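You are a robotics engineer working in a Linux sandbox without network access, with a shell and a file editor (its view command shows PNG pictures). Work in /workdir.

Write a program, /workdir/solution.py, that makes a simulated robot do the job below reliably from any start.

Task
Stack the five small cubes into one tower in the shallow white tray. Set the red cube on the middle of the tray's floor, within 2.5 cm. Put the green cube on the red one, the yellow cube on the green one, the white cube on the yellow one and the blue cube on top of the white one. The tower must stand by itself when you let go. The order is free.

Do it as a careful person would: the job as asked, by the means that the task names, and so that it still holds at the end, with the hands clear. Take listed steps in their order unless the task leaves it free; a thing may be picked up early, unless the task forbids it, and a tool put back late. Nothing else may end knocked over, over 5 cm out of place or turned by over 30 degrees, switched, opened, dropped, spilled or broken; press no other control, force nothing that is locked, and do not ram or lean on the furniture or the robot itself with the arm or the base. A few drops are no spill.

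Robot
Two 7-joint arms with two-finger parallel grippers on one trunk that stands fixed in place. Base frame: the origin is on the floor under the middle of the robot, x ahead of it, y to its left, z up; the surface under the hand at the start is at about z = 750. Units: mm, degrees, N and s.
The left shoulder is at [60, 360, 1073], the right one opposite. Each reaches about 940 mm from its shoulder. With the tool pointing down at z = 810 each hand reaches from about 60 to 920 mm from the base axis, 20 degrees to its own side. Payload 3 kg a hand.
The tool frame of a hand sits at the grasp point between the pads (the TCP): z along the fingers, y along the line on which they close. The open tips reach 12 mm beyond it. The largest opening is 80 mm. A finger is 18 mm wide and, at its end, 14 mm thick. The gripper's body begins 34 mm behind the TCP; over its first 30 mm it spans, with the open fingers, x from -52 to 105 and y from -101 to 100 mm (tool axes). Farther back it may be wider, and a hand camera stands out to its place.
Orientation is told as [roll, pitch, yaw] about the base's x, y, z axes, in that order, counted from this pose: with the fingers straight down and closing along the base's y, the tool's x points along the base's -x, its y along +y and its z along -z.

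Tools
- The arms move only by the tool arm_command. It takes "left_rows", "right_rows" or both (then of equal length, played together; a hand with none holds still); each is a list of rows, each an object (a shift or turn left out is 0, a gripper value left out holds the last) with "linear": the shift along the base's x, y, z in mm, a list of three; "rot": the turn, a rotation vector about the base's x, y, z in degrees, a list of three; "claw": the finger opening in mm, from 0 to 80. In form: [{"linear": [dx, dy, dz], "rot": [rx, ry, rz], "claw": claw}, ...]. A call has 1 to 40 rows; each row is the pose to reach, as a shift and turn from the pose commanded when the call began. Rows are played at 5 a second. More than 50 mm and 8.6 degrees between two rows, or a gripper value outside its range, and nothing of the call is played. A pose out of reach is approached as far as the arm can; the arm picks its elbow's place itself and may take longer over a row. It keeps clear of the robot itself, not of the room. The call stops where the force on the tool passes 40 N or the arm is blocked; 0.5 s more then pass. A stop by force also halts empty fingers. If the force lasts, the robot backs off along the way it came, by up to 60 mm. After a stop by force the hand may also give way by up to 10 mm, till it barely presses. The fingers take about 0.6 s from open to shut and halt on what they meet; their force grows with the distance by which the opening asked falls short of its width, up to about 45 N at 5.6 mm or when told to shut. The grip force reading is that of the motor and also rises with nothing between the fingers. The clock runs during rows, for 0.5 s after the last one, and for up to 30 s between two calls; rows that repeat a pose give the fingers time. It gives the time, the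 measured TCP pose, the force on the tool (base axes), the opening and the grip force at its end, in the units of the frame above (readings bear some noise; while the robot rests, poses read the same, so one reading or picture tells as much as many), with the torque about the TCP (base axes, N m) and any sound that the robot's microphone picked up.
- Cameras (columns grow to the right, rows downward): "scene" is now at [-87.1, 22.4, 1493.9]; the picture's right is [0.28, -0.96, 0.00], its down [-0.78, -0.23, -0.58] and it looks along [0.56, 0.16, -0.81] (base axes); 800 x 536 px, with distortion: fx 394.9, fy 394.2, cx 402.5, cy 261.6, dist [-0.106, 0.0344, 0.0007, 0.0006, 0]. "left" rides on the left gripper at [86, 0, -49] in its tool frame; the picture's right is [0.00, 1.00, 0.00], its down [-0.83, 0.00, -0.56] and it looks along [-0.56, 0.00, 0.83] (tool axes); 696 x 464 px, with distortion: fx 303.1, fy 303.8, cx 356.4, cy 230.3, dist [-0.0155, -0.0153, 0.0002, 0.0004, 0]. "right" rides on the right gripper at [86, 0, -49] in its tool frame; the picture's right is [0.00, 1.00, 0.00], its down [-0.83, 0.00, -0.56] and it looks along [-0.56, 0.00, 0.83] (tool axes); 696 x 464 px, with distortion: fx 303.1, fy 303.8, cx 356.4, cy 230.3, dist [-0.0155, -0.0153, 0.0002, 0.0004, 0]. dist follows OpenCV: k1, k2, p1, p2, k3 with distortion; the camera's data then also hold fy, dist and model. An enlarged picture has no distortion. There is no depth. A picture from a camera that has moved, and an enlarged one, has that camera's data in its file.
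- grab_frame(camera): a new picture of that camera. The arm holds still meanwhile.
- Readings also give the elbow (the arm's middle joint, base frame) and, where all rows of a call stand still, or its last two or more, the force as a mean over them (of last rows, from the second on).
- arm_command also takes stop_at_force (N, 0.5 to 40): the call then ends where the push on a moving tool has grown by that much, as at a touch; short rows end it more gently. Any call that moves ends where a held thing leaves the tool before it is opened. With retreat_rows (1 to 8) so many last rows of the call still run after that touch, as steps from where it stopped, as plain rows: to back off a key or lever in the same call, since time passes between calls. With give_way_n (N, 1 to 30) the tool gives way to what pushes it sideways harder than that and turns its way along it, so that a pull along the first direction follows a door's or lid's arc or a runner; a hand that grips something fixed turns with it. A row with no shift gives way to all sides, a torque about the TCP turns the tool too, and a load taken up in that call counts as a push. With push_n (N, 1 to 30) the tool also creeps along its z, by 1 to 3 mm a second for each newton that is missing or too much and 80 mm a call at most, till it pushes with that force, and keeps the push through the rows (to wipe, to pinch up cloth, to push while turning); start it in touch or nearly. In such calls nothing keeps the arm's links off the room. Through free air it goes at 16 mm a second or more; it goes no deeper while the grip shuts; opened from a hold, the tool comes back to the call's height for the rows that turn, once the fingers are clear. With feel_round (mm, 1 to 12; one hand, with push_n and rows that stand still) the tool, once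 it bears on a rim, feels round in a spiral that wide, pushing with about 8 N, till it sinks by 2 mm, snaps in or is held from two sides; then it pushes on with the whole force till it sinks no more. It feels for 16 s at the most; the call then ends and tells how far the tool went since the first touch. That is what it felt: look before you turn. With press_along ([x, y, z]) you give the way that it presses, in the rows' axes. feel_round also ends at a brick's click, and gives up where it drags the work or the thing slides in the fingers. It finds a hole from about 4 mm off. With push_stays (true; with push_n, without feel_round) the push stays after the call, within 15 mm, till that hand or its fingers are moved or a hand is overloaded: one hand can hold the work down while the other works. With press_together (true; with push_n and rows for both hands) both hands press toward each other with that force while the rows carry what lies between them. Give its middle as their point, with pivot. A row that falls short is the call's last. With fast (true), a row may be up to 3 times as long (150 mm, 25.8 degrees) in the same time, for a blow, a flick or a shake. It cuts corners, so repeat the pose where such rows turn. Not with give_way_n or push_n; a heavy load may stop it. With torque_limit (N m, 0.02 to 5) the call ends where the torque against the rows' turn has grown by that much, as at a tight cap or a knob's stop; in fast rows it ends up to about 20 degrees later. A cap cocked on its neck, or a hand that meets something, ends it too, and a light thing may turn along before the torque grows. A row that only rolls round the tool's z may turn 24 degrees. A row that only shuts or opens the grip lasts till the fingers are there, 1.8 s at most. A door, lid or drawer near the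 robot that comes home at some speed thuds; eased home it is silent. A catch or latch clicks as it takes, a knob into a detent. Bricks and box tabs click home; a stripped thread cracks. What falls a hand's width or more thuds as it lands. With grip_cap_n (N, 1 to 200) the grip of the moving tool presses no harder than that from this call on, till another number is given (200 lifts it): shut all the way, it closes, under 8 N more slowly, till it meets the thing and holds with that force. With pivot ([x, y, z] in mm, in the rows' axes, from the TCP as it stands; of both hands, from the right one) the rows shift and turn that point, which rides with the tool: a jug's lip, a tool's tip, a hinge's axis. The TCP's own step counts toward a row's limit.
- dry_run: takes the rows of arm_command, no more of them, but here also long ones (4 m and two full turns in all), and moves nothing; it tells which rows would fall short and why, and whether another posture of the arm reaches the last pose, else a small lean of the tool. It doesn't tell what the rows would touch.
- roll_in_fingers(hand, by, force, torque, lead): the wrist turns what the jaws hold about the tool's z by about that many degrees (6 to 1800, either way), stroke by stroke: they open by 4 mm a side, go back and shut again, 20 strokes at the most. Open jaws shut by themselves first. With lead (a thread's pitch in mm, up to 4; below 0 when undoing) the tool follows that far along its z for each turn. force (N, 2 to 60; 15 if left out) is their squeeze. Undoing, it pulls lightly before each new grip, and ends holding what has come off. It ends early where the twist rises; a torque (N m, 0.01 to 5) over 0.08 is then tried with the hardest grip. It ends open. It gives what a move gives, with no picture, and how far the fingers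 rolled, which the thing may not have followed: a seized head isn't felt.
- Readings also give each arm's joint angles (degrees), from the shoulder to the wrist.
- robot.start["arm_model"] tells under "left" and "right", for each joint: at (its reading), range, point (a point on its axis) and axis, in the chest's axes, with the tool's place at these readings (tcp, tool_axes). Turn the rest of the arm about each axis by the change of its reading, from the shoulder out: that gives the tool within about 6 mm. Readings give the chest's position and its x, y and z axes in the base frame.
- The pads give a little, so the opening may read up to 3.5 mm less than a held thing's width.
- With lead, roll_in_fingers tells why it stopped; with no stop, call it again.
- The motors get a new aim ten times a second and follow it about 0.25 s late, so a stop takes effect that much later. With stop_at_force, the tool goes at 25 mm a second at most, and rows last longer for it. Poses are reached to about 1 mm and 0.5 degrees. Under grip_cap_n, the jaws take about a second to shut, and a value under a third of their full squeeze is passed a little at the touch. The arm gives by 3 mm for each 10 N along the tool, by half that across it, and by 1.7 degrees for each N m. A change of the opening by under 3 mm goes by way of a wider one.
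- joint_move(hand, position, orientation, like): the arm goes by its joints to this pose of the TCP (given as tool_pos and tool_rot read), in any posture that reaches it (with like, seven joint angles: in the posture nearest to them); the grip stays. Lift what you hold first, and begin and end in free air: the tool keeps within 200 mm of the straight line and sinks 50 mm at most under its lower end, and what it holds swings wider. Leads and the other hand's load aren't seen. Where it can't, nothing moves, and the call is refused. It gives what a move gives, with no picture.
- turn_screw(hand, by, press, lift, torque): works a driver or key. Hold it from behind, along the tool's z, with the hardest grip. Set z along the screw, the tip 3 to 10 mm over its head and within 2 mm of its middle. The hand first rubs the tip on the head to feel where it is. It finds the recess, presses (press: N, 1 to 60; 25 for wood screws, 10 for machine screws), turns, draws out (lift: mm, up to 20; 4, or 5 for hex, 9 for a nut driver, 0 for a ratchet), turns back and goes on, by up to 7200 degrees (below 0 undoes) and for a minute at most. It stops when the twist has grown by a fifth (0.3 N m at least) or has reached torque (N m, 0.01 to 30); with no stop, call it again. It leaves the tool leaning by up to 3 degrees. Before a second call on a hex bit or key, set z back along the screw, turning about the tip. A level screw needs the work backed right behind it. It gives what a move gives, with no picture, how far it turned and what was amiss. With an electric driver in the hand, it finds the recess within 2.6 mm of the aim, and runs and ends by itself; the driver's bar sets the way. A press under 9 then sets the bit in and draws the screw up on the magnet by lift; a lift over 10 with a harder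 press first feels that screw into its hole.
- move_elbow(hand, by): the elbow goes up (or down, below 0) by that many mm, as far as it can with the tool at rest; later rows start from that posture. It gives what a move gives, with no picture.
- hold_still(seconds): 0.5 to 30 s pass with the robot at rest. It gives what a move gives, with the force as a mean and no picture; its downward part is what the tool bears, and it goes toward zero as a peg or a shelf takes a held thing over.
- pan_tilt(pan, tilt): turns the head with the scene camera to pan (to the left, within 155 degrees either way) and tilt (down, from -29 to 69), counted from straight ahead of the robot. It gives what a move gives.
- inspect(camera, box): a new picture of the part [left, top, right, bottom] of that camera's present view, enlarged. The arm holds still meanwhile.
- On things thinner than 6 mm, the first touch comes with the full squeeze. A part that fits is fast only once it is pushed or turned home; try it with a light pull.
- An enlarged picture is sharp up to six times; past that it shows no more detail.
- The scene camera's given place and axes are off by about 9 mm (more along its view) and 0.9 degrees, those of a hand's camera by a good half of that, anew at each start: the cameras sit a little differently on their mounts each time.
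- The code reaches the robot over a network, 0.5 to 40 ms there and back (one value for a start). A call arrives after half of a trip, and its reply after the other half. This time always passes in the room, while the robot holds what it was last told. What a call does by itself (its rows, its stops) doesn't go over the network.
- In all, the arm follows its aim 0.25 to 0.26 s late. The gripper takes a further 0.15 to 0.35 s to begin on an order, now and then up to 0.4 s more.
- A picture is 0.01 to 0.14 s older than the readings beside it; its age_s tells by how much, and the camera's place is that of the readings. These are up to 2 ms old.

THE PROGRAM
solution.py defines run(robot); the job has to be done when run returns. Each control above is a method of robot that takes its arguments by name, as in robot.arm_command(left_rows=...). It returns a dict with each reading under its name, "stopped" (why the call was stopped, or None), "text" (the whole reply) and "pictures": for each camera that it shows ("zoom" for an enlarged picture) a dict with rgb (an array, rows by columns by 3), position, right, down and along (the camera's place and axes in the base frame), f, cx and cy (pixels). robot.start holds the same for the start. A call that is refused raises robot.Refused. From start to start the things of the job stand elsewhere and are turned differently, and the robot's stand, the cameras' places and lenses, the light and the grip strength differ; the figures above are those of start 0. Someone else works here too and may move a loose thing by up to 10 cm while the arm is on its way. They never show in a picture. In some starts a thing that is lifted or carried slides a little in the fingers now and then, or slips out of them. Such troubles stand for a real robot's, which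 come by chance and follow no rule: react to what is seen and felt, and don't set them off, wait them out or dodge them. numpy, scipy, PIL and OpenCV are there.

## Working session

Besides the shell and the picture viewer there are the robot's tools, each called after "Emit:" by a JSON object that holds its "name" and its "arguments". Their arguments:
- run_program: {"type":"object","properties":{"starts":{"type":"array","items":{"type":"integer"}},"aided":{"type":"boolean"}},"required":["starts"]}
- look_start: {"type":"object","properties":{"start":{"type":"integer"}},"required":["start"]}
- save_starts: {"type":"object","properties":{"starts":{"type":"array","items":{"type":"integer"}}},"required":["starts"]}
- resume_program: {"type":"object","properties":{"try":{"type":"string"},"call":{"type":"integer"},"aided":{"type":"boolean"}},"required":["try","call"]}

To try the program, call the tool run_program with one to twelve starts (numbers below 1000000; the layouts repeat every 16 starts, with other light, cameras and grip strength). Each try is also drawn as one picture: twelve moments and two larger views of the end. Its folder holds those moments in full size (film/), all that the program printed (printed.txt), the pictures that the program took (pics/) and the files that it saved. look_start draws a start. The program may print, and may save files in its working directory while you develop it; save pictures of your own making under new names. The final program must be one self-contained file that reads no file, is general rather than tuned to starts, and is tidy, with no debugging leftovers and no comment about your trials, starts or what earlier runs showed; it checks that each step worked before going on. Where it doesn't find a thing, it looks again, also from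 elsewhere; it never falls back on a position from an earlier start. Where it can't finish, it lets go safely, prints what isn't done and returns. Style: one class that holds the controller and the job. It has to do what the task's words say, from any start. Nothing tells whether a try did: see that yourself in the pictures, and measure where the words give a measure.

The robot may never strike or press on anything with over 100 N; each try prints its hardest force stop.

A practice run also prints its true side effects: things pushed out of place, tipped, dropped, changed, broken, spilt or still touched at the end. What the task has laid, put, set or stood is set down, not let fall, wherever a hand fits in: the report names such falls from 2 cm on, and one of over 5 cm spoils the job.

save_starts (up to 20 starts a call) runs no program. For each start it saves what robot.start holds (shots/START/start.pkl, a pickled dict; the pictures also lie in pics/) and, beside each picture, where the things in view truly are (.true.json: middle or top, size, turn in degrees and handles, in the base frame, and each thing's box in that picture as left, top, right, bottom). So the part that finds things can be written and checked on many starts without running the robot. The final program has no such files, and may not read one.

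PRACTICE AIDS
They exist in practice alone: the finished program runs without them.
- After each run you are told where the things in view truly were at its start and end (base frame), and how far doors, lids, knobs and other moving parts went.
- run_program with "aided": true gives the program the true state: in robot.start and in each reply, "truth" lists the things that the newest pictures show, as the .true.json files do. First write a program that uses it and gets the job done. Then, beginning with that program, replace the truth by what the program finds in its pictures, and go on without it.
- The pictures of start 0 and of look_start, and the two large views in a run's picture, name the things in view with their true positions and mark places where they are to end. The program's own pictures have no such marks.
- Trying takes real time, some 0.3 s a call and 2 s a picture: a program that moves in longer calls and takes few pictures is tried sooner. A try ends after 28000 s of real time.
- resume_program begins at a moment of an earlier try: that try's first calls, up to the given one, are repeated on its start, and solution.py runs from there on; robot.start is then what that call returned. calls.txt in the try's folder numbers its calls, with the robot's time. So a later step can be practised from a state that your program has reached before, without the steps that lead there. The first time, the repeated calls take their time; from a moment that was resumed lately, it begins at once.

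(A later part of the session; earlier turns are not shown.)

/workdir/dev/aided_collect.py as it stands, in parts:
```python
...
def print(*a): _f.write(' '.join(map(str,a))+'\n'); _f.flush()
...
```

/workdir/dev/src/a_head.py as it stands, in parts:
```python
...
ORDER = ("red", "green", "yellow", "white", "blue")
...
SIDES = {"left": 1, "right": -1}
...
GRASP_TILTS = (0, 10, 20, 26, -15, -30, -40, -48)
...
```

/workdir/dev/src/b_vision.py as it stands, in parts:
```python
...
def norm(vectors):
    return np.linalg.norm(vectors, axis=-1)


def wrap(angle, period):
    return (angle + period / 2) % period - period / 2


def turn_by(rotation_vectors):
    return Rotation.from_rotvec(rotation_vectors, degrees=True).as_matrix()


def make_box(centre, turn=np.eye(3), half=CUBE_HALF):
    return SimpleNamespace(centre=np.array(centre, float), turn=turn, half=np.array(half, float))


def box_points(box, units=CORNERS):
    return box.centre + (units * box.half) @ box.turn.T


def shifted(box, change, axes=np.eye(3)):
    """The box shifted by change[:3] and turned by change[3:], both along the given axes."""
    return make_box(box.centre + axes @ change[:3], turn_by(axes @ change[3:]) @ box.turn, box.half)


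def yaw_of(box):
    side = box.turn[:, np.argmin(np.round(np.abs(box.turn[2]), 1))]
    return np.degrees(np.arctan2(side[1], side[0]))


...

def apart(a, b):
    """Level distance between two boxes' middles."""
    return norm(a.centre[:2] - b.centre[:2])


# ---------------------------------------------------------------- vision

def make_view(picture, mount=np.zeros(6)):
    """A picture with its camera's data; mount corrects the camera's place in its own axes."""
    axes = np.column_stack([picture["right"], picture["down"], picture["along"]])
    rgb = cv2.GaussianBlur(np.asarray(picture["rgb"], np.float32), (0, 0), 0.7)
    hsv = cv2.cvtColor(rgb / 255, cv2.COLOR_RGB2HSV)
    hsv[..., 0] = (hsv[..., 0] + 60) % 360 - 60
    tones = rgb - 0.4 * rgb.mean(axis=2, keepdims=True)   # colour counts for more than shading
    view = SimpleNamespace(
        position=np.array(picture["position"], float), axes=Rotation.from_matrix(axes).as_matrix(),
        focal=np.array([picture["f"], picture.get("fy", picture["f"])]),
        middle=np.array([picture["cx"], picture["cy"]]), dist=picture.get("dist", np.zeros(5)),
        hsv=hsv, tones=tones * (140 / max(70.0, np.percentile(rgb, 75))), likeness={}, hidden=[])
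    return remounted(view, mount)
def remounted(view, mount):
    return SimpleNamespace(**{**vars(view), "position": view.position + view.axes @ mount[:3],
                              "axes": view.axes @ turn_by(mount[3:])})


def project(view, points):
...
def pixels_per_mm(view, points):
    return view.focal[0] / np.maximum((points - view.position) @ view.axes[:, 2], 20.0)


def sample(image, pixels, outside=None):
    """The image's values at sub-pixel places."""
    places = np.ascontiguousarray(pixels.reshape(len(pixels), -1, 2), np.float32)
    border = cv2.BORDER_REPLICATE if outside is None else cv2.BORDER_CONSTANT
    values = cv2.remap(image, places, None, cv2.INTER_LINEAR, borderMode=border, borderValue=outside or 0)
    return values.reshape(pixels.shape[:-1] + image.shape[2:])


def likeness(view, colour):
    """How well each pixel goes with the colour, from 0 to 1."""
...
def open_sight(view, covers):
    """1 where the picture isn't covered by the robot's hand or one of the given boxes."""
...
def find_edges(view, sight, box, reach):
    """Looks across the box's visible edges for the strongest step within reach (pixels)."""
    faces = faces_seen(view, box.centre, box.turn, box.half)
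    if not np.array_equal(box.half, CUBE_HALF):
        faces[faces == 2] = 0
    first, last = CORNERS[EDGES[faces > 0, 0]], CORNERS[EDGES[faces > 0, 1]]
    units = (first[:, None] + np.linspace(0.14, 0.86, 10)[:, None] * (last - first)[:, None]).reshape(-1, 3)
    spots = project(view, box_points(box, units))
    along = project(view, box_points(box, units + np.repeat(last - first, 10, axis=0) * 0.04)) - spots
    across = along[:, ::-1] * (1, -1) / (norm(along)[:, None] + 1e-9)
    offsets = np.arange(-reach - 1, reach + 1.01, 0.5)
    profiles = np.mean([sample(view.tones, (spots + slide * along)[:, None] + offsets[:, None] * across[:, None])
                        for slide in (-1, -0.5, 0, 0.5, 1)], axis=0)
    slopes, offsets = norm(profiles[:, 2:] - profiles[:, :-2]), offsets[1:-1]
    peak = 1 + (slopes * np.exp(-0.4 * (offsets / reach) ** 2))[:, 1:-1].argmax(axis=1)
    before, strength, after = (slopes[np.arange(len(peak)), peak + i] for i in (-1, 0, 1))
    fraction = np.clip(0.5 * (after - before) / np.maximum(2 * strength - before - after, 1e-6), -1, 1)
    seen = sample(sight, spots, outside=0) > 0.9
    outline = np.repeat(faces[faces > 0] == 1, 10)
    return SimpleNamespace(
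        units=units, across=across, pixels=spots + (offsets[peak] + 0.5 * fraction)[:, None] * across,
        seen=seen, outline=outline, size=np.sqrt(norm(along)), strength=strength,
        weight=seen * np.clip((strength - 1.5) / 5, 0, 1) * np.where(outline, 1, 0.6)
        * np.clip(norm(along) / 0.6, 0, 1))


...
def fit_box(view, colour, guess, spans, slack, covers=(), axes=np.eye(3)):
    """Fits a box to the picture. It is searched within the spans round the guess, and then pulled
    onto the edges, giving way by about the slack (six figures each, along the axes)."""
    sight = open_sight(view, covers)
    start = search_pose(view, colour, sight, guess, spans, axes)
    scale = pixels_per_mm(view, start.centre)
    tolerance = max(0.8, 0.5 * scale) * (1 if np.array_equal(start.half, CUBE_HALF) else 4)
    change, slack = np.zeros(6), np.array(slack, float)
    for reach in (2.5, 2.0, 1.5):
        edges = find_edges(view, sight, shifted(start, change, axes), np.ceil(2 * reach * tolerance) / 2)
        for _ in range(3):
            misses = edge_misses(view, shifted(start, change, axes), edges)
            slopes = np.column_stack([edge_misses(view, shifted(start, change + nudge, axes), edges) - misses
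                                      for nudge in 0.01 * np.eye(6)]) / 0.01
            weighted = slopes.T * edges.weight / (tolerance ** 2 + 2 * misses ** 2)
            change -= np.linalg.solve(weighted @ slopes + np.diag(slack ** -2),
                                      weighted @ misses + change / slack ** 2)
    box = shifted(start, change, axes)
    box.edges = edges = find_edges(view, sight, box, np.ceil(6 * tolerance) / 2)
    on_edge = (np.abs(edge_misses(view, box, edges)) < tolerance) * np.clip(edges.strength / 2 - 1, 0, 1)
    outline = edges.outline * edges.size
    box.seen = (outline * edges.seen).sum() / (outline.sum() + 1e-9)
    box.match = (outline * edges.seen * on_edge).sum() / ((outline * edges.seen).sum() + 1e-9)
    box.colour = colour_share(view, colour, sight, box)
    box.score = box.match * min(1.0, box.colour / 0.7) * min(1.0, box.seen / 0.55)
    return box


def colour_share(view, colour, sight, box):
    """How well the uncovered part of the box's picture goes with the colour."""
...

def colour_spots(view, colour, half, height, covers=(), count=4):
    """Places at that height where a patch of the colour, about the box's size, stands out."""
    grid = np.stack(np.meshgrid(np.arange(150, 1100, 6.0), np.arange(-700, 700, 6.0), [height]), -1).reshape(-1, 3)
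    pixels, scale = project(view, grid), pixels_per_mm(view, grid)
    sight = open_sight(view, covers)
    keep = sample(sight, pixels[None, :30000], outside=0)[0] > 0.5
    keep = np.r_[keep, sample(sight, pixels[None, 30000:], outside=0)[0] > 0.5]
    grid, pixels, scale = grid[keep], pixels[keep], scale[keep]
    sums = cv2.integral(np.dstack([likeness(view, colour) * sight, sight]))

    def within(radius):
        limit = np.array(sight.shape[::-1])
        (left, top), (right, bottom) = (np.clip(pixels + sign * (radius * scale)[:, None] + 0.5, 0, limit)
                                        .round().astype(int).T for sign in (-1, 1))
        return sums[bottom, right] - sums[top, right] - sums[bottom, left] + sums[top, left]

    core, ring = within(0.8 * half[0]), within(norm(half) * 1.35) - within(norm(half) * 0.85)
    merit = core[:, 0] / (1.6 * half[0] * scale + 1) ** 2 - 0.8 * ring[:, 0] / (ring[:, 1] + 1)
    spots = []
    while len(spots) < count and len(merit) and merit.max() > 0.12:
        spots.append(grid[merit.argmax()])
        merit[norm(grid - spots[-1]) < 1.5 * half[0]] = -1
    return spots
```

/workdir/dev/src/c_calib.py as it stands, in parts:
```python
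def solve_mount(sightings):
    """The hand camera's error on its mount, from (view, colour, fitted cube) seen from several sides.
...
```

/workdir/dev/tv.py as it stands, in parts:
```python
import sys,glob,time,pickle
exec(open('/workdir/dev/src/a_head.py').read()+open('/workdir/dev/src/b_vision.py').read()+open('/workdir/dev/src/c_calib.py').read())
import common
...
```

View /tmp/s.png

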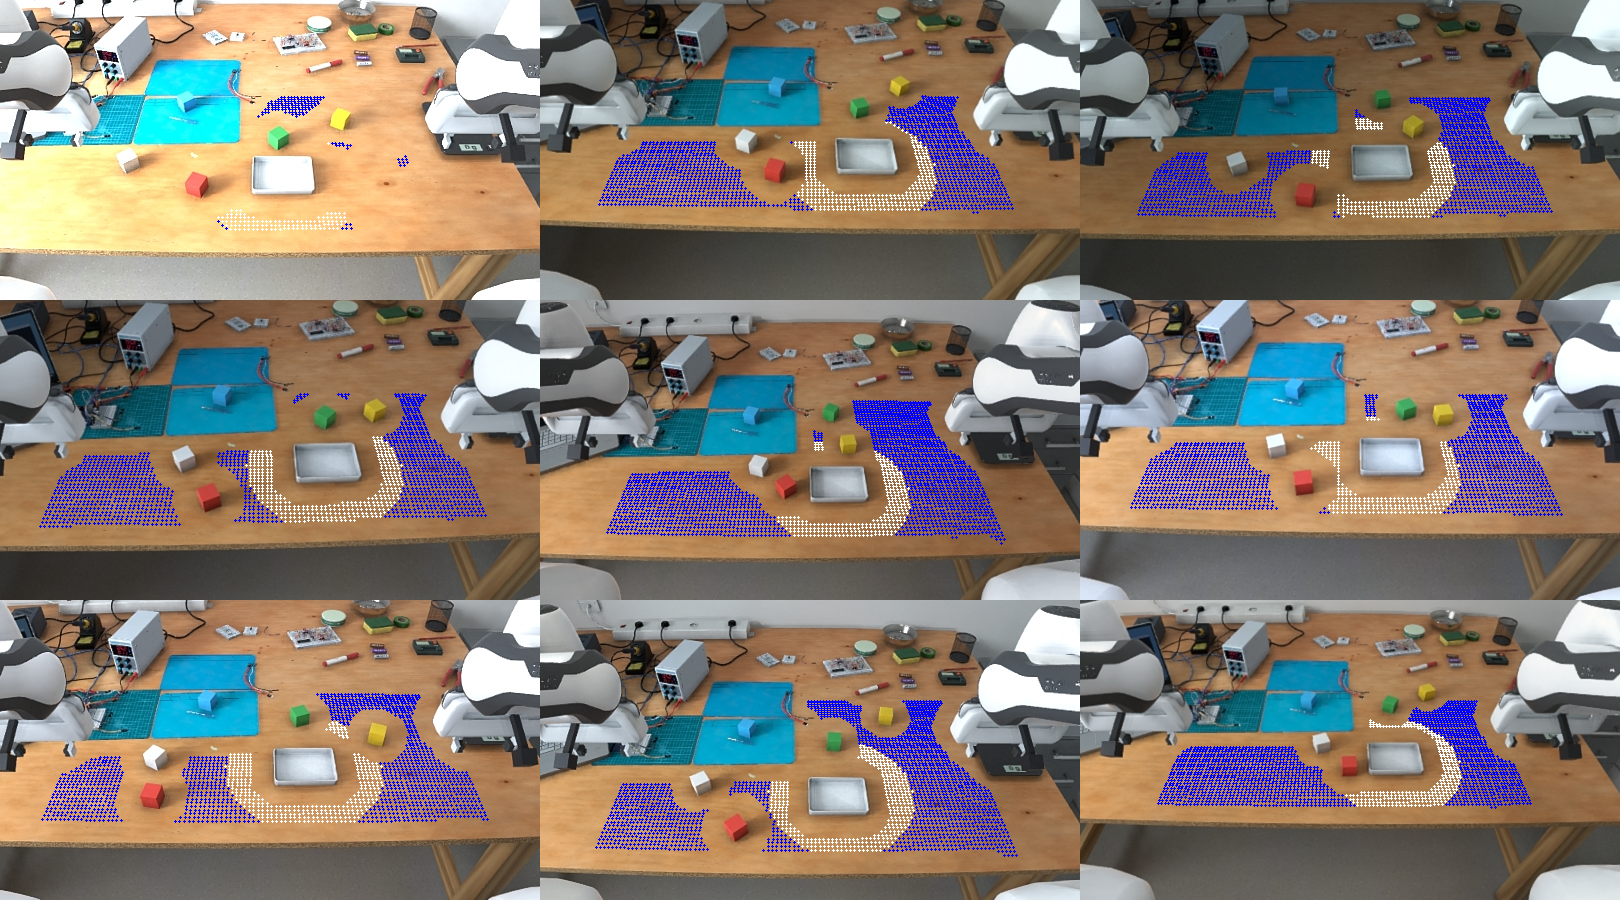

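```bash
cd /workdir/dev/src && python3 - <<'EOF'
s=open('b_vision.py').read()
old=s[s.index('def yaw_of(box):'):s.index('def apart(a, b):')]
new='''def top_of(box):
    """The direction of the box's uppermost face."""
    axis = box.turn[:, np.argmax(np.abs(box.turn[2]))]
    return axis * np.sign(axis[2])


def yaw_of(box):
    side = box.turn[:, np.argmin(np.round(np.abs(box.turn[2]), 1))]
    return np.degrees(np.arctan2(side[1], side[0]))


def lean_of(box):
    return np.degrees(np.arccos(min(1.0, top_of(box)[2])))


def is_cube(box):
    return np.array_equal(box.half, CUBE_HALF)


'''
s=s.replace(old,new)
s=s.replace('''    return norm(a.centre[:2] - b.centre[:2])

''','''    return norm(a.centre[:2] - b.centre[:2])


def rests_on(upper, lower):
    return apart(upper, lower) < 0.6 * CUBE and abs(upper.centre[2] - lower.centre[2] - CUBE) < 10


def level_height(level):
    """The height of a cube's middle at that level of the tower."""
    return FLOOR_Z + CUBE * (level + 0.5)


def table_grid(step, height):
    """Places all over the part of the table that the arms can work on, rows by columns by 3."""
    return np.stack(np.meshgrid(np.arange(150, 1100, step), np.arange(-600, 600, step), height), -1)[:, :, 0]

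''')
s=s.replace('if not np.array_equal(box.half, CUBE_HALF):','if not is_cube(box):').replace('np.array_equal(start.half, CUBE_HALF)','is_cube(start)')
old=s[s.index('def colour_spots('):]
new='''def colour_spots(view, colour, half, height, count):
    """Places at that height where a patch of the colour, about the box's size, stands out."""
    grid, sight = table_grid(6.0, height), open_sight(view, [])
    grid = grid[sample(sight, project(view, grid), outside=0) > 0.5]
    pixels, scale = project(view, grid), pixels_per_mm(view, grid)
    sums = cv2.integral(np.dstack([likeness(view, colour) * sight, sight]))

    def within(radius):
        limit = np.array(sight.shape[::-1])
        (left, top), (right, bottom) = (np.clip(pixels + sign * (radius * scale)[:, None] + 0.5, 0, limit)
                                        .round().astype(int).T for sign in (-1, 1))
        return sums[bottom, right] - sums[top, right] - sums[bottom, left] + sums[top, left]

    core, ring = within(0.8 * half[0]), within(norm(half) * 1.35) - within(norm(half) * 0.85)
    merit = core[:, 0] / (1.6 * half[0] * scale + 1) ** 2 - 0.8 * ring[:, 0] / (ring[:, 1] + 1)
    spots = []
    while len(spots) < count and len(merit) and merit.max() > 0.12:
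        spots.append(grid[merit.argmax()])
        merit[norm(grid - spots[-1]) < 1.5 * half[0]] = -1
    return spots


def bare_places(view):
    """Places on the table round which the picture shows nothing but the table's own colour."""
    grid = table_grid(10.0, TABLE_Z)
    shades = sample(view.hsv, project(view, grid), outside=0)[..., :2]
    usual = np.median(shades[norm(grid[..., :2] - (600, 0)) < 300], axis=0)
    plain = (np.abs(shades - usual) < (20, 0.26)).all(axis=-1).astype(np.float32)
    disc = cv2.getStructuringElement(cv2.MORPH_ELLIPSE, (15, 15)).astype(np.float32)
    share = cv2.filter2D(plain, -1, disc / disc.sum(), borderType=cv2.BORDER_CONSTANT)
    return list(grid[::2, ::2][share[::2, ::2] > 0.99] + UP * CUBE / 2)


'''
s=s.replace(old,new)
open('b_vision.py','w').write(s)
EOF
cat > d_arm.py <<'EOF'


# ---------------------------------------------------------------- the arms

def tool_turn(pose):
    """The tool's axes at one pose, or at each of several."""
    return turn_by(pose[..., 3, None] * UP) @ turn_by(pose[..., 4, None] * (0, -1, 0)) @ FINGERS_DOWN


def heading(hand, place):
    """The direction in which the place lies from the hand's shoulder."""
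    return np.degrees(np.arctan2(*(place[:2] - SHOULDERS[hand][:2])[::-1]))


def unwound(hand, place, yaw):
    """The same yaw, counted the way round that the wrist has to take to it."""
    middle = heading(hand, place) - 50 * SIDES[hand]
    return middle + wrap(yaw - middle, 360)


def stretch(hand, pose):
    """How far the arm's wrist joint is from its shoulder."""
    fingers = tool_turn(pose)[:, 2]
    wrist = pose[:3] - WRIST_LENGTH * fingers - SHOULDERS[hand]
    return np.hypot(wrist @ fingers, norm(np.cross(wrist, fingers)) - WRIST_OFFSET)


def within_reach(hand, pose):
    """The pose, drawn toward the shoulder as far as it must be."""
    inward = np.r_[SHOULDERS[hand][:2] - pose[:2], 0, 0, 0]
    for share in np.arange(0, 0.5, 0.005):
        if stretch(hand, pose + share * inward) < MOST_STRETCH:
            return pose + share * inward
    return pose


def strain(hand, pose):
    """How awkward the pose is for the arm: 0 at best, and infinite where it can't take it."""
    swing, reach = pose[3] - heading(hand, pose), stretch(hand, pose)
    outward, sideways = pose[4] * np.cos(np.radians(swing)), pose[4] * np.sin(np.radians(swing))
    across = -SIDES[hand] * pose[1]
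    if not (LEAST_STRETCH < reach < MOST_STRETCH and abs(swing + 50 * SIDES[hand]) < 150
            and outward > -21 and abs(sideways) < 38 and across < 260):
        return np.inf
    return abs(swing) / 10 + abs(pose[4]) + max(0, reach - 670, 300 - reach) / 5 + max(0, across) / 20


def finger_boxes(place, turn, opening):
    return [make_box(place + turn @ (0, side * (opening / 2 + out), along), turn, half)
            for side in (-1, 1) for out, along, half in ((8, 1, (11, 8, 12)), (15, -26, (12, 14, 16)))]


def arm_boxes(hand, pose, opening):
    """The room that the fingers, the gripper's body, its camera, the wrist and the forearm take."""
    place, turn = pose[:3], tool_turn(pose)
    parts = [make_box(place + turn @ middle, turn, half) for middle, half in (
        ((0, 0, -84), (54, 106, 52)), ((55, 0, -79), (52, 38, 45)), ((0, 0, -190), (75, 75, 80)))]
    wrist = place - WRIST_LENGTH * turn[:, 2]
    along = (SHOULDERS[hand] - wrist) / norm(SHOULDERS[hand] - wrist)
    level = np.cross(UP, along) / norm(along[:2])
    forearm = make_box(wrist + 200 * along, np.column_stack([along, level, np.cross(along, level)]), (200, 75, 70))
    return finger_boxes(place, turn, opening) + parts + [forearm]


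def solid_points(box):
    """Points on a cube or on the tray's wall, and beneath them down to the table."""
    ticks = [np.linspace(-1, 1, int(half / 7) + 2) for half in box.half]
    units = np.array([unit for unit in itertools.product(*ticks) if is_cube(box) or max(np.abs(unit[:2])) == 1])
    points = box_points(box, units)
    return np.vstack([points - drop * UP for drop in np.arange(0, box.centre[2] - TABLE_Z, CUBE)])


def gap_between(boxes, points):
    return min(norm(np.maximum(np.abs((points - box.centre) @ box.turn) - box.half, 0)).min() for box in boxes)


def held_box(place, turn, hold):
    """Where the cube is that a tool at this place and turn holds; hold.tilt sets it level."""
    return make_box(place + turn @ hold.offset, turn @ FINGERS_DOWN @ turn_by((0, hold.tilt, 0)))


def set_down_poses(hand, hold, goal):
    """The four poses that bring the held cube to the goal, square with it."""
    for quarter in range(4):
        pose = np.r_[goal.centre, unwound(hand, goal.centre, yaw_of(goal) + 90 * quarter), hold.tilt]
        pose[:3] -= tool_turn(pose) @ hold.offset
        yield pose


def grasps_of(cube):
    """Each way in which an arm can take the cube, with its cost."""
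    for hand, quarter in itertools.product(SIDES, range(4)):
        yaw = unwound(hand, cube.centre, yaw_of(cube) + 90 * quarter)
        frame = turn_by(yaw * UP)
        top, inward = frame.T @ top_of(cube), np.sign(frame.T @ (SHOULDERS[hand] - cube.centre))
        pitch, roll = np.degrees([np.arctan2(-top[0], top[2]), np.arcsin(top[1])])
        for tilt, (shift, opening, cost) in itertools.product(GRASP_TILTS, GRASPS):
            pose = np.r_[cube.centre + frame @ (inward * shift) + UP * abs(tilt) / 10, yaw, tilt + pitch]
            cost += strain(hand, pose) + abs(roll)
            if np.isfinite(cost):
                offset = tool_turn(pose).T @ (cube.centre - pose[:3]) * (1, 0, 1)
                yield SimpleNamespace(hand=hand, pose=pose, opening=opening, cost=cost, offset=offset, tilt=tilt)
EOF
cat > e_class.py <<'EOF'


# ---------------------------------------------------------------- the controller and the job

class TowerBuilder:
    """Moves the robot, keeps track of the things and builds the tower, with one hand at a time.

    A step that fails raises RuntimeError; all things are then looked at anew before the next one.
    LookupError means that there is no way to go on.
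    """

    def __init__(self, robot):
        self.robot = robot
        self.readings = robot.start
        self.hand = "left"            # the hand at work
        self.hold = None              # the cube in it: colour, offset in the tool frame, tilt
        self.mounts = {}              # hand -> its camera's error
        self.things = {}              # name -> box, as last seen
        self.unsure = set(THINGS)     # the things that have to be looked at
        self.bare = []                # places on the table where a cube can be set aside
        self.tried = []               # poses at which the fingers have gone down to grasp

    # ------------------------------------------------------------ the job

    def run(self):
        try:
            self.build()
            print("The tower stands:", ", ".join(ORDER))
        except LookupError as reason:
            print(f"Not done, as {reason}. Still to stack: {', '.join(ORDER[self.standing():]) or 'nothing'}")
        self.withdraw()

    def build(self):
        for _ in range(MOST_STEPS):
            try:
                if self.hold:
                    self.set_aside()
                if len(self.mounts) < len(SIDES):
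                    self.survey()
                self.take_stock()
                if self.standing() == len(ORDER):
                    return
                self.advance()
            except (RuntimeError, self.robot.Refused) as mishap:
                print(f"Looking again: {mishap}")
                self.unsure = set(THINGS)
        raise LookupError("too many steps have failed")

    def standing(self):
        """How many cubes stand in the tray as they should."""
        below, leeway = self.things.get("tray"), 15
        for level, colour in enumerate(ORDER):
            cube = self.things.get(colour)
            if (not below or not cube or apart(cube, below) > leeway or lean_of(cube) > 5
                    or abs(cube.centre[2] - level_height(level)) > 10):
                return level
            below, leeway = cube, 8
        return len(ORDER)

    def advance(self):
        """Moves one cube: the next one onto the tower, or else one that is in its way aside."""
        level = self.standing()
        strays = [colour for colour in ORDER[level + 1:] if apart(self.things[colour], self.things["tray"]) < 100]
        chain = [self.highest(strays) if strays else ORDER[level]]
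        grasp = self.choose_grasp(chain[0], goal=None if strays else self.tower_goal(level))
        while grasp.blockers:
            chain.append(self.highest(grasp.blockers))
            grasp = self.choose_grasp(chain[-1], waiting=chain[:-1])
        self.waiting = chain
        if self.pick(chain[-1], grasp):
            if grasp.direct:
                self.stack(level)
            else:
                self.set_aside()

    def highest(self, names):
        return max(sorted(names), key=lambda name: self.things[name].centre[2] if name in self.things else 0)

    def tower_goal(self, level):
        below = self.things[THINGS[level]]
        return make_box(np.r_[below.centre[:2], level_height(level)], turn_by(yaw_of(below) * UP))

    def withdraw(self):
        """Sets down what is still held, right beneath the hand, and takes the hand away."""
        try:
            if self.hold:
                pose = self.pose()
                self.follow([pose - (pose[2] - TABLE_Z - CUBE / 4) * RISE], pace=3, stop_at_force=3)
                self.release()
            self.park()
        except (RuntimeError, self.robot.Refused) as mishap:
            print(f"The {self.hand} hand is not clear: {mishap}")

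    # ------------------------------------------------------------ picking

    def choose_grasp(self, colour, goal=None, waiting=()):
        """The handiest grasp. One that can go on to the goal directly is preferred, and so is one
        that no other cube blocks; the waiting cubes can't be moved out of its way."""
        grasps = list(grasps_of(self.things[colour]))
        for grasp in grasps:
            grasp.direct = bool(goal) and -20 < grasp.tilt and any(
                np.isfinite(strain(grasp.hand, pose) + strain(grasp.hand, pose + 60 * RISE))
                for pose in set_down_poses(grasp.hand, grasp, goal))
            grasp.cost += 100 * (not grasp.direct) + 40 * sum(norm(grasp.pose - pose) < 25 for pose in self.tried)
        solids, best = self.solids(but=colour), None
        for grasp in sorted(grasps, key=lambda grasp: grasp.cost):
            if best and grasp.cost > best.cost:
                break
            tightness, grasp.blockers = self.crowding(grasp.hand, grasp.pose, grasp.opening, solids)
            grasp.cost += tightness + 300 * len(grasp.blockers)
            if not grasp.blockers & {"table", "tray", *waiting} and (not best or grasp.cost < best.cost):
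                best = grasp
        if not best:
            raise LookupError(f"no hand can get at the {colour} cube")
        return best

    def solids(self, but=None):
        return {name: solid_points(box) for name, box in self.things.items() if name != but}

    @staticmethod
    def crowding(hand, pose, opening, solids):
        """A cost for how near the arm comes to things at this pose, and those that it would touch."""
        boxes = arm_boxes(hand, pose, opening)
        gaps = {name: gap_between(boxes, points) for name, points in solids.items()}
        gaps["table"] = min(box_points(box)[:, 2].min() for box in boxes) - TABLE_Z
        return 2 * max(0, 10 - min(gaps.values())), {name for name, gap in gaps.items() if gap < 4}

    def pick(self, colour, grasp):
        """Takes the cube. Returns False where it has moved, so that the grasp must be chosen anew."""
        self.use(grasp.hand)
        self.set_opening(grasp.opening)
        self.travel(grasp.pose + 60 * RISE)
        planned, cube = self.things[colour], self.measure(self.look(), colour)
        change = np.r_[cube.centre - planned.centre, wrap(yaw_of(cube) - yaw_of(planned), 90), 0]
        if norm(change) > 8:
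            return False
        pose = within_reach(self.hand, grasp.pose + change)
        self.tried.append(pose)
        if not self.lower(pose):
            raise RuntimeError(f"the hand met something on its way down to the {colour} cube")
        self.check_arrival(pose, 6)
        between = self.refit(self.look(), colour, cube)
        if between.score < 0.4 or apart(between, cube) > 6:
            raise RuntimeError(f"the {colour} cube is no longer between the fingers")
        self.set_opening(0)
        if abs(self.read("opening") - CUBE) > 4:
            self.set_opening(grasp.opening)
            raise RuntimeError(f"the fingers did not get hold of the {colour} cube")
        self.hold = SimpleNamespace(colour=colour, offset=grasp.offset, tilt=grasp.tilt)
        del self.things[colour]
        if cube.centre[2] < TABLE_Z + CUBE / 2 + 1.5:
            self.bare.append(np.r_[cube.centre[:2], TABLE_Z + CUBE / 2])
        return True

    # ------------------------------------------------------------ setting down

    def stack(self, level):
        """Sets the held cube on the tower, aiming by what the camera shows from right above it."""
        for _ in range(5):
            aim = self.set_down_pose(self.tower_goal(level))
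            self.travel(aim + max(30, TABLE_Z + 130 - aim[2]) * RISE)
            view = self.look()
            view.hidden.append(self.measure_hold(view))
            self.measure(view, THINGS[level])
            if self.standing() != level:
                raise RuntimeError("the tower is not as it was")
            goal = self.tower_goal(level)
            pose = self.set_down_pose(goal)
            if norm(pose - aim) > 15 or not self.touch_down(pose):
                continue
            cube = self.measure_hold(self.look())
            if apart(cube, goal) < 3.5 and abs(cube.centre[2] - goal.centre[2]) < 6 and lean_of(cube) < 3.5:
                print(f"Set the {self.hold.colour} cube on the {ORDER[level - 1] + ' one' if level else 'tray'}")
                self.release()
                self.unsure.update(THINGS[:level + 2])
                return
        raise RuntimeError(f"the {self.hold.colour} cube would not come to rest in its place")

    def set_aside(self):
        """Sets the held cube on a free place of the table."""
        pose = self.free_pose()
        self.travel(pose + 40 * RISE)
        self.touch_down(pose)
        if self.pose()[2] > pose[2] + 25:
            self.bare = [place for place in self.bare if norm(place - pose[:3]) > 60]
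            raise RuntimeError("something lies where a cube was to be set aside")
        print(f"Set the {self.hold.colour} cube aside")
        self.release()

    def free_pose(self):
        """The pose that sets the held cube down well clear of all things, handy for both arms."""
        hold = SimpleNamespace(offset=self.hold.offset, tilt=np.clip(self.hold.tilt, min(GRASP_TILTS), max(GRASP_TILTS)))
        tray, here = self.things["tray"].centre, self.pose()

        def cost(place):
            room = min(norm(place[:2] - box.centre[:2]) for box in self.things.values())
            reaches = [stretch(hand, np.r_[place, 0, 0]) for hand in SIDES]
            return (20 * max(0, 100 - room) + 10 * max(0, 190 - norm(place - tray)) + norm(place - here[:3]) / 10
                    + max(0, max(reaches) - 660) + max(0, 330 - min(reaches)))

        for place in sorted(self.bare, key=cost):
            pose = self.best_pose(hold, make_box(place, turn_by(heading(self.hand, place) * UP)))
            if pose is not None:
                return pose
        raise LookupError("there is no free place on the table")

    def set_down_pose(self, goal):
        pose = self.best_pose(self.hold, goal)
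        if pose is None:
            raise RuntimeError(f"the {self.hold.colour} cube can't be brought to its place as it is held")
        return pose

    def best_pose(self, hold, goal):
        """The handiest pose that brings the held cube to the goal and touches nothing, or None."""
        solids, yaw, best, least = self.solids(), self.pose()[3], None, np.inf
        for pose in set_down_poses(self.hand, hold, goal):
            cost = strain(self.hand, pose) + abs(pose[3] - yaw) / 6
            if cost < least:
                tightness, blockers = self.crowding(self.hand, pose, RELEASE_OPENING, solids)
                if not blockers and cost + tightness < least:
                    best, least = pose, cost + tightness
        return best

    def touch_down(self, pose):
        """Lowers the held cube, gently at the last, to about that pose. Returns whether it came to rest."""
        if not self.lower(pose + 7 * RISE):
            return True
        self.settle(pose + 7 * RISE)
        here = self.pose()
        return not self.follow([np.r_[here[:2], pose[2] - 8, here[3:]]], pace=1, stop_at_force=3)

    def release(self):
        hold, self.hold = self.hold, None
        self.things[hold.colour] = held_box(*self.tool(), hold)
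        self.unsure.add(hold.colour)
        self.set_opening(RELEASE_OPENING)

    # ------------------------------------------------------------ finding the things

    def survey(self):
        """A first look at the table, and the calibration of the hands' cameras."""
        view = self.overlook()
        self.bare = bare_places(view)
        for name in sorted(self.unsure):
            self.things.update((name, box) for box in self.fit_anywhere(view, name)[:1] if box.score > 0.3)
        for hand in SIDES:
            if hand not in self.mounts:
                self.calibrate(hand)

    def calibrate(self, hand):
        self.use(hand)
        handy = np.array([550, 150 * SIDES[hand], TABLE_Z + CUBE / 2])
        cubes = [box.centre for box in self.things.values() if is_cube(box)]
        for middle in sorted(cubes, key=lambda place: norm(place - handy))[:2] + [handy]:
            middle = np.r_[np.clip(middle[:2], handy[:2] - 150, handy[:2] + 150), handy[2]]
            views, sightings = [], []
            for shift in CALIBRATION_POSES:
                self.travel(within_reach(hand, np.r_[middle, heading(hand, middle), 0] + shift))
                views.append(self.look())
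                sightings += [(views[-1], colour, box) for colour in ORDER
                              for box in self.fit_anywhere(views[-1], colour)[:1]
                              if box.score > TRUSTED and box.seen > 0.85]
            mount, kept = solve_mount(sightings)
            if max(sum(colour == seen for _, seen, _ in kept) for colour in ORDER) >= 3:
                self.mounts[hand] = mount
                self.things.update((colour, box) for _, colour, box in kept if colour in self.unsure)
                for view in views:
                    self.review(remounted(view, mount))
                return
        raise RuntimeError(f"the {hand} camera did not see enough of the cubes")

    def take_stock(self):
        while self.unsure:
            self.find(self.highest(self.unsure))

    def find(self, name):
        """Looks for a thing until a hand's camera has it from near."""
        for place, swing, distance in self.places_to_look(name):
            for _ in range(3):
                view = self.look_at(place, swing, distance)
                self.review(view)
                if name not in self.unsure:
                    return
                box = self.search(view, name)
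                if not box or box.score < LIKELY:
                    break
                if box.score > TRUSTED and norm(box.centre - place) < 60:
                    self.note(name, box)
                    return
                place, swing, distance = box.centre, 35 if swing <= 0 else -35, 240
        raise LookupError(f"the {name}{' cube' * (name in ORDER)} is nowhere to be seen")

    def places_to_look(self, name):
        """Where the thing was last seen, then where the head camera suspects it, then all over the
        table; each with the side to look from and the camera's distance."""
        if name in self.things:
            yield from ((self.things[name].centre, swing, 280) for swing in (0, 60, -60))
        yield from ((box.centre, 0, 280) for box in self.fit_anywhere(self.overlook(), name)[:2])
        for y, x in ((250, 450), (250, 800), (0, 800), (0, 400), (-300, 450), (-300, 800)):
            yield np.array([x, y, TABLE_Z + CUBE / 2]), 0, 400

    def note(self, name, box):
        self.things[name] = box
        self.unsure.discard(name)

    def review(self, view):
        """Confirms, from the top down, the unsure things that the picture shows where they were."""
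        names = self.unsure & set(self.things)
        while names:
            name = self.highest(names)
            names.remove(name)
            known = self.things[name]
            if norm(known.centre - view.position) > 450:
                continue
            covers = self.covers(view, name, known)
            if is_cube(known) and any(rests_on(cover, known) for cover in covers):
                if colour_share(view, name, open_sight(view, covers), known) > 0.6:
                    self.note(name, known)
            elif (box := self.refit(view, name, known)).score > (CERTAIN if is_cube(known) else TRUSTED):
                self.note(name, box)

    def measure(self, view, name):
        """The thing's box from this picture, which is expected to show it."""
        box = self.search(view, name)
        if not box or box.score < (0.6 if is_cube(box) else LIKELY):
            raise RuntimeError(f"the {name}{' cube' * (name in ORDER)} is not where it was")
        self.note(name, box)
        return box

    def measure_hold(self, view):
        """Finds out how the held cube now sits in the fingers, and returns its box."""
        place, turn = self.tool()
        bare_view = SimpleNamespace(**{**vars(view), "hidden": []})
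        cube = fit_box(bare_view, self.hold.colour, held_box(place, turn, self.hold),
                       (15, 3, 15, 0, 40, 0), (5, 3, 5, 1, 8, 1), axes=turn)
        if cube.score < 0.35:
            raise RuntimeError(f"the {self.hold.colour} cube has shifted too far in the fingers")
        top = turn.T @ top_of(cube)
        self.hold.offset, self.hold.tilt = turn.T @ (cube.centre - place), np.degrees(np.arctan2(-top[0], -top[2]))
        return cube

    def search(self, view, name):
        """The best fit of the thing in the picture, or None. Likelier places are searched first."""
        best = None
        for box in self.fits(view, name):
            if not best or box.score > best.score:
                best = box
            if best.score > CERTAIN:
                break
        return best

    def fits(self, view, name):
        if name in self.things:
            yield self.refit(view, name, self.things[name])
        on_table = self.fit_anywhere(view, name)
        yield from on_table
        if name == "tray":
            return
        if "tray" in self.things:
            yield self.fit(view, name, make_box(self.tower_goal(0).centre, self.things["tray"].turn), (55, 55, 0, 0, 0, 45))
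        for level in range(1, len(ORDER)):
            yield from self.fit_anywhere(view, name, level_height(level), count=2)
        for box in on_table[:2]:
            leaning = self.fit(view, name, shifted(box, 7 * np.r_[UP, 0, 0, 0]), (14, 14, 7, 30, 30, 45), lean=8)
            if -5 < box_points(leaning)[:, 2].min() - TABLE_Z < 12:
                yield leaning

    def fit_anywhere(self, view, name, height=TABLE_Z + CUBE / 2, count=4):
        """Fits of the thing standing upright wherever its colour stands out, the best first."""
        half, height, turn = (TRAY_HALF, TRAY_Z, 90) if name == "tray" else (CUBE_HALF, height, 45)
        boxes = [self.fit(view, name, make_box(place, half=half), (12, 12, 0, 0, 0, turn))
                 for place in colour_spots(view, name, half, height, count) if name != "tray" or abs(place[1]) < 450]
        return sorted(boxes, key=lambda box: -box.score)

    def refit(self, view, name, known):
        return self.fit(view, name, known, (15, 15, 0, 0, 0, 15))

    def fit(self, view, name, guess, spans, lean=1):
        slack = (5, 5, 3, lean, lean, 8) if is_cube(guess) else (5, 5, 1, 0.3, 0.3, 8)
        return fit_box(view, name, guess, spans, slack, self.covers(view, name, guess))

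    def covers(self, view, name, box):
        """The surely placed cubes that may hide part of the box."""
        distance = norm(box.centre - view.position) if is_cube(box) else np.inf
        return [cube for colour, cube in self.things.items()
                if colour not in (name, "tray", *self.unsure) and norm(cube.centre - view.position) < distance]

    # ------------------------------------------------------------ the cameras

    def overlook(self):
        """The head camera's view of the table, with both arms out of its way."""
        self.park()
        self.hand = next(hand for hand in SIDES if hand != self.hand)
        self.park()
        self.readings = self.robot.pan_tilt(pan=0, tilt=45)
        return make_view(self.robot.grab_frame(camera="scene")["pictures"]["scene"])

    def look_at(self, place, swing, distance):
        """A hand camera's view of the place, turned by swing from the way that its arm points."""
        options = []
        for hand, tilt in itertools.product(SIDES, (10, 0, 25, -15)):
            pose = np.r_[place, heading(hand, place) + swing, tilt]
            pose[:3] -= tool_turn(pose) @ (CAMERA_PLACE + distance * CAMERA_ALONG)
            pose = within_reach(hand, pose)
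            options.append((strain(hand, pose) + 2 * abs(tilt - 10) + 20 * (hand != self.hand), hand, pose))
        _, hand, pose = min(options, key=lambda option: option[0])
        self.use(hand)
        self.travel(pose)
        return self.look()

    def look(self):
        picture = self.robot.grab_frame(camera=self.hand)["pictures"][self.hand]
        view = make_view(picture, self.mounts.get(self.hand, np.zeros(6)))
        view.hidden = finger_boxes(*self.tool(), self.read("opening"))
        return view

    # ------------------------------------------------------------ moving

    def read(self, name):
        return self.readings[f"{self.hand}_{name}"]

    def tool(self):
        """The measured place and axes of the tool."""
        turn = Rotation.from_euler("xyz", self.read("tool_rot"), degrees=True).as_matrix()
        return np.array(self.read("tool_pos")), turn @ FINGERS_DOWN

    def pose(self):
        place, (_, pitch, yaw) = np.array(self.read("tool_pos")), self.read("tool_rot")
        return np.r_[place, unwound(self.hand, place, yaw), -pitch]

    def use(self, hand):
        if hand != self.hand:
            self.park()
            self.hand = hand

    def park(self):
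        pose = np.array([400, 400 * SIDES[self.hand], 1030, 0, 0])
        if norm(self.pose() - pose) > 15:
            self.travel(pose)

    def above_things(self, pose):
        """The pose, raised as far as the hand and a cube in it need to pass over the things."""
        heights = [box.centre[2] + CUBE / 2 + 50 - max(0, norm(box.centre[:2] - pose[:2]) - 180)
                   for box in self.things.values()]
        return within_reach(self.hand, pose + max(0, max([TABLE_Z + 85, *heights]) - pose[2]) * RISE)

    def travel(self, goal):
        """Goes straight up out of the things, and then over them to the goal or to right above it."""
        start, goal = self.above_things(self.pose()), self.above_things(goal)
        path = [self.above_things(pose) for pose in np.linspace(start, goal, 30)]
        risen = start[2] < self.pose()[2] + 5 or self.follow([start], pace=20)
        if not (risen and self.follow(path, pace=25 if self.hold else 40)):
            raise RuntimeError(f"the {self.hand} arm was stopped on its way")
        self.check_arrival(goal, 20)

    def lower(self, pose):
        """Goes right above the pose and feels its way down to it. Returns False where it met something."""
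        self.settle(pose + (self.pose()[2] - pose[2]) * RISE)
        return self.follow([pose], pace=5, stop_at_force=5)

    def settle(self, pose):
        for _ in range(3):
            if norm(self.pose() - pose) > 0.8:
                self.follow([pose], pace=10)

    def check_arrival(self, pose, leeway):
        if norm(self.pose() - pose) > leeway:
            raise RuntimeError(f"the {self.hand} arm fell short")

    def follow(self, path, pace, **options):
        """Moves through the poses by at most pace mm a row, starting and ending gently. Returns False
        where the move was stopped."""
        path = np.vstack([self.pose(), path])
        moves = np.diff(path, axis=0)
        marks = np.r_[0, np.cumsum(np.maximum(norm(moves[:, :3]) / pace, norm(moves[:, 3:]) / 7) + 1e-6)]
        calls = int(np.ceil(marks[-1] / 24))
        numbers = np.arange(1, np.ceil(marks[-1] / calls) + 3)
        eased = np.cumsum(np.minimum(np.minimum(numbers, numbers[::-1]), 3))
        for call in range(calls):
            progress = (call + eased / eased[-1]) * marks[-1] / calls
            poses = np.column_stack([np.interp(progress, marks, values) for values in path.T])
            place, turn = self.tool()
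            turns = Rotation.from_matrix(tool_turn(poses) @ turn.T).as_rotvec(degrees=True)
            self.command([{"linear": shift.tolist(), "rot": rot.tolist()}
                          for shift, rot in zip(poses[:, :3] - place, turns)], **options)
            if self.readings["stopped"]:
                return False
        return True

    def set_opening(self, opening):
        if abs(self.read("opening") - opening) > 3:
            self.command([{"claw": opening}])

    def command(self, rows, **options):
        """Plays the rows, and notices where the held cube has left the fingers meanwhile."""
        self.readings = self.robot.arm_command(**{f"{self.hand}_rows": rows}, **options)
        if self.hold and self.read("opening") < CUBE - 6:
            colour, self.hold = self.hold.colour, None
            self.things[colour] = make_box(np.r_[self.pose()[:2], TABLE_Z + CUBE / 2])
            raise RuntimeError(f"the {colour} cube slipped out of the fingers")


def run(robot):
    TowerBuilder(robot).run()
EOF
```

```text
(no output)
```

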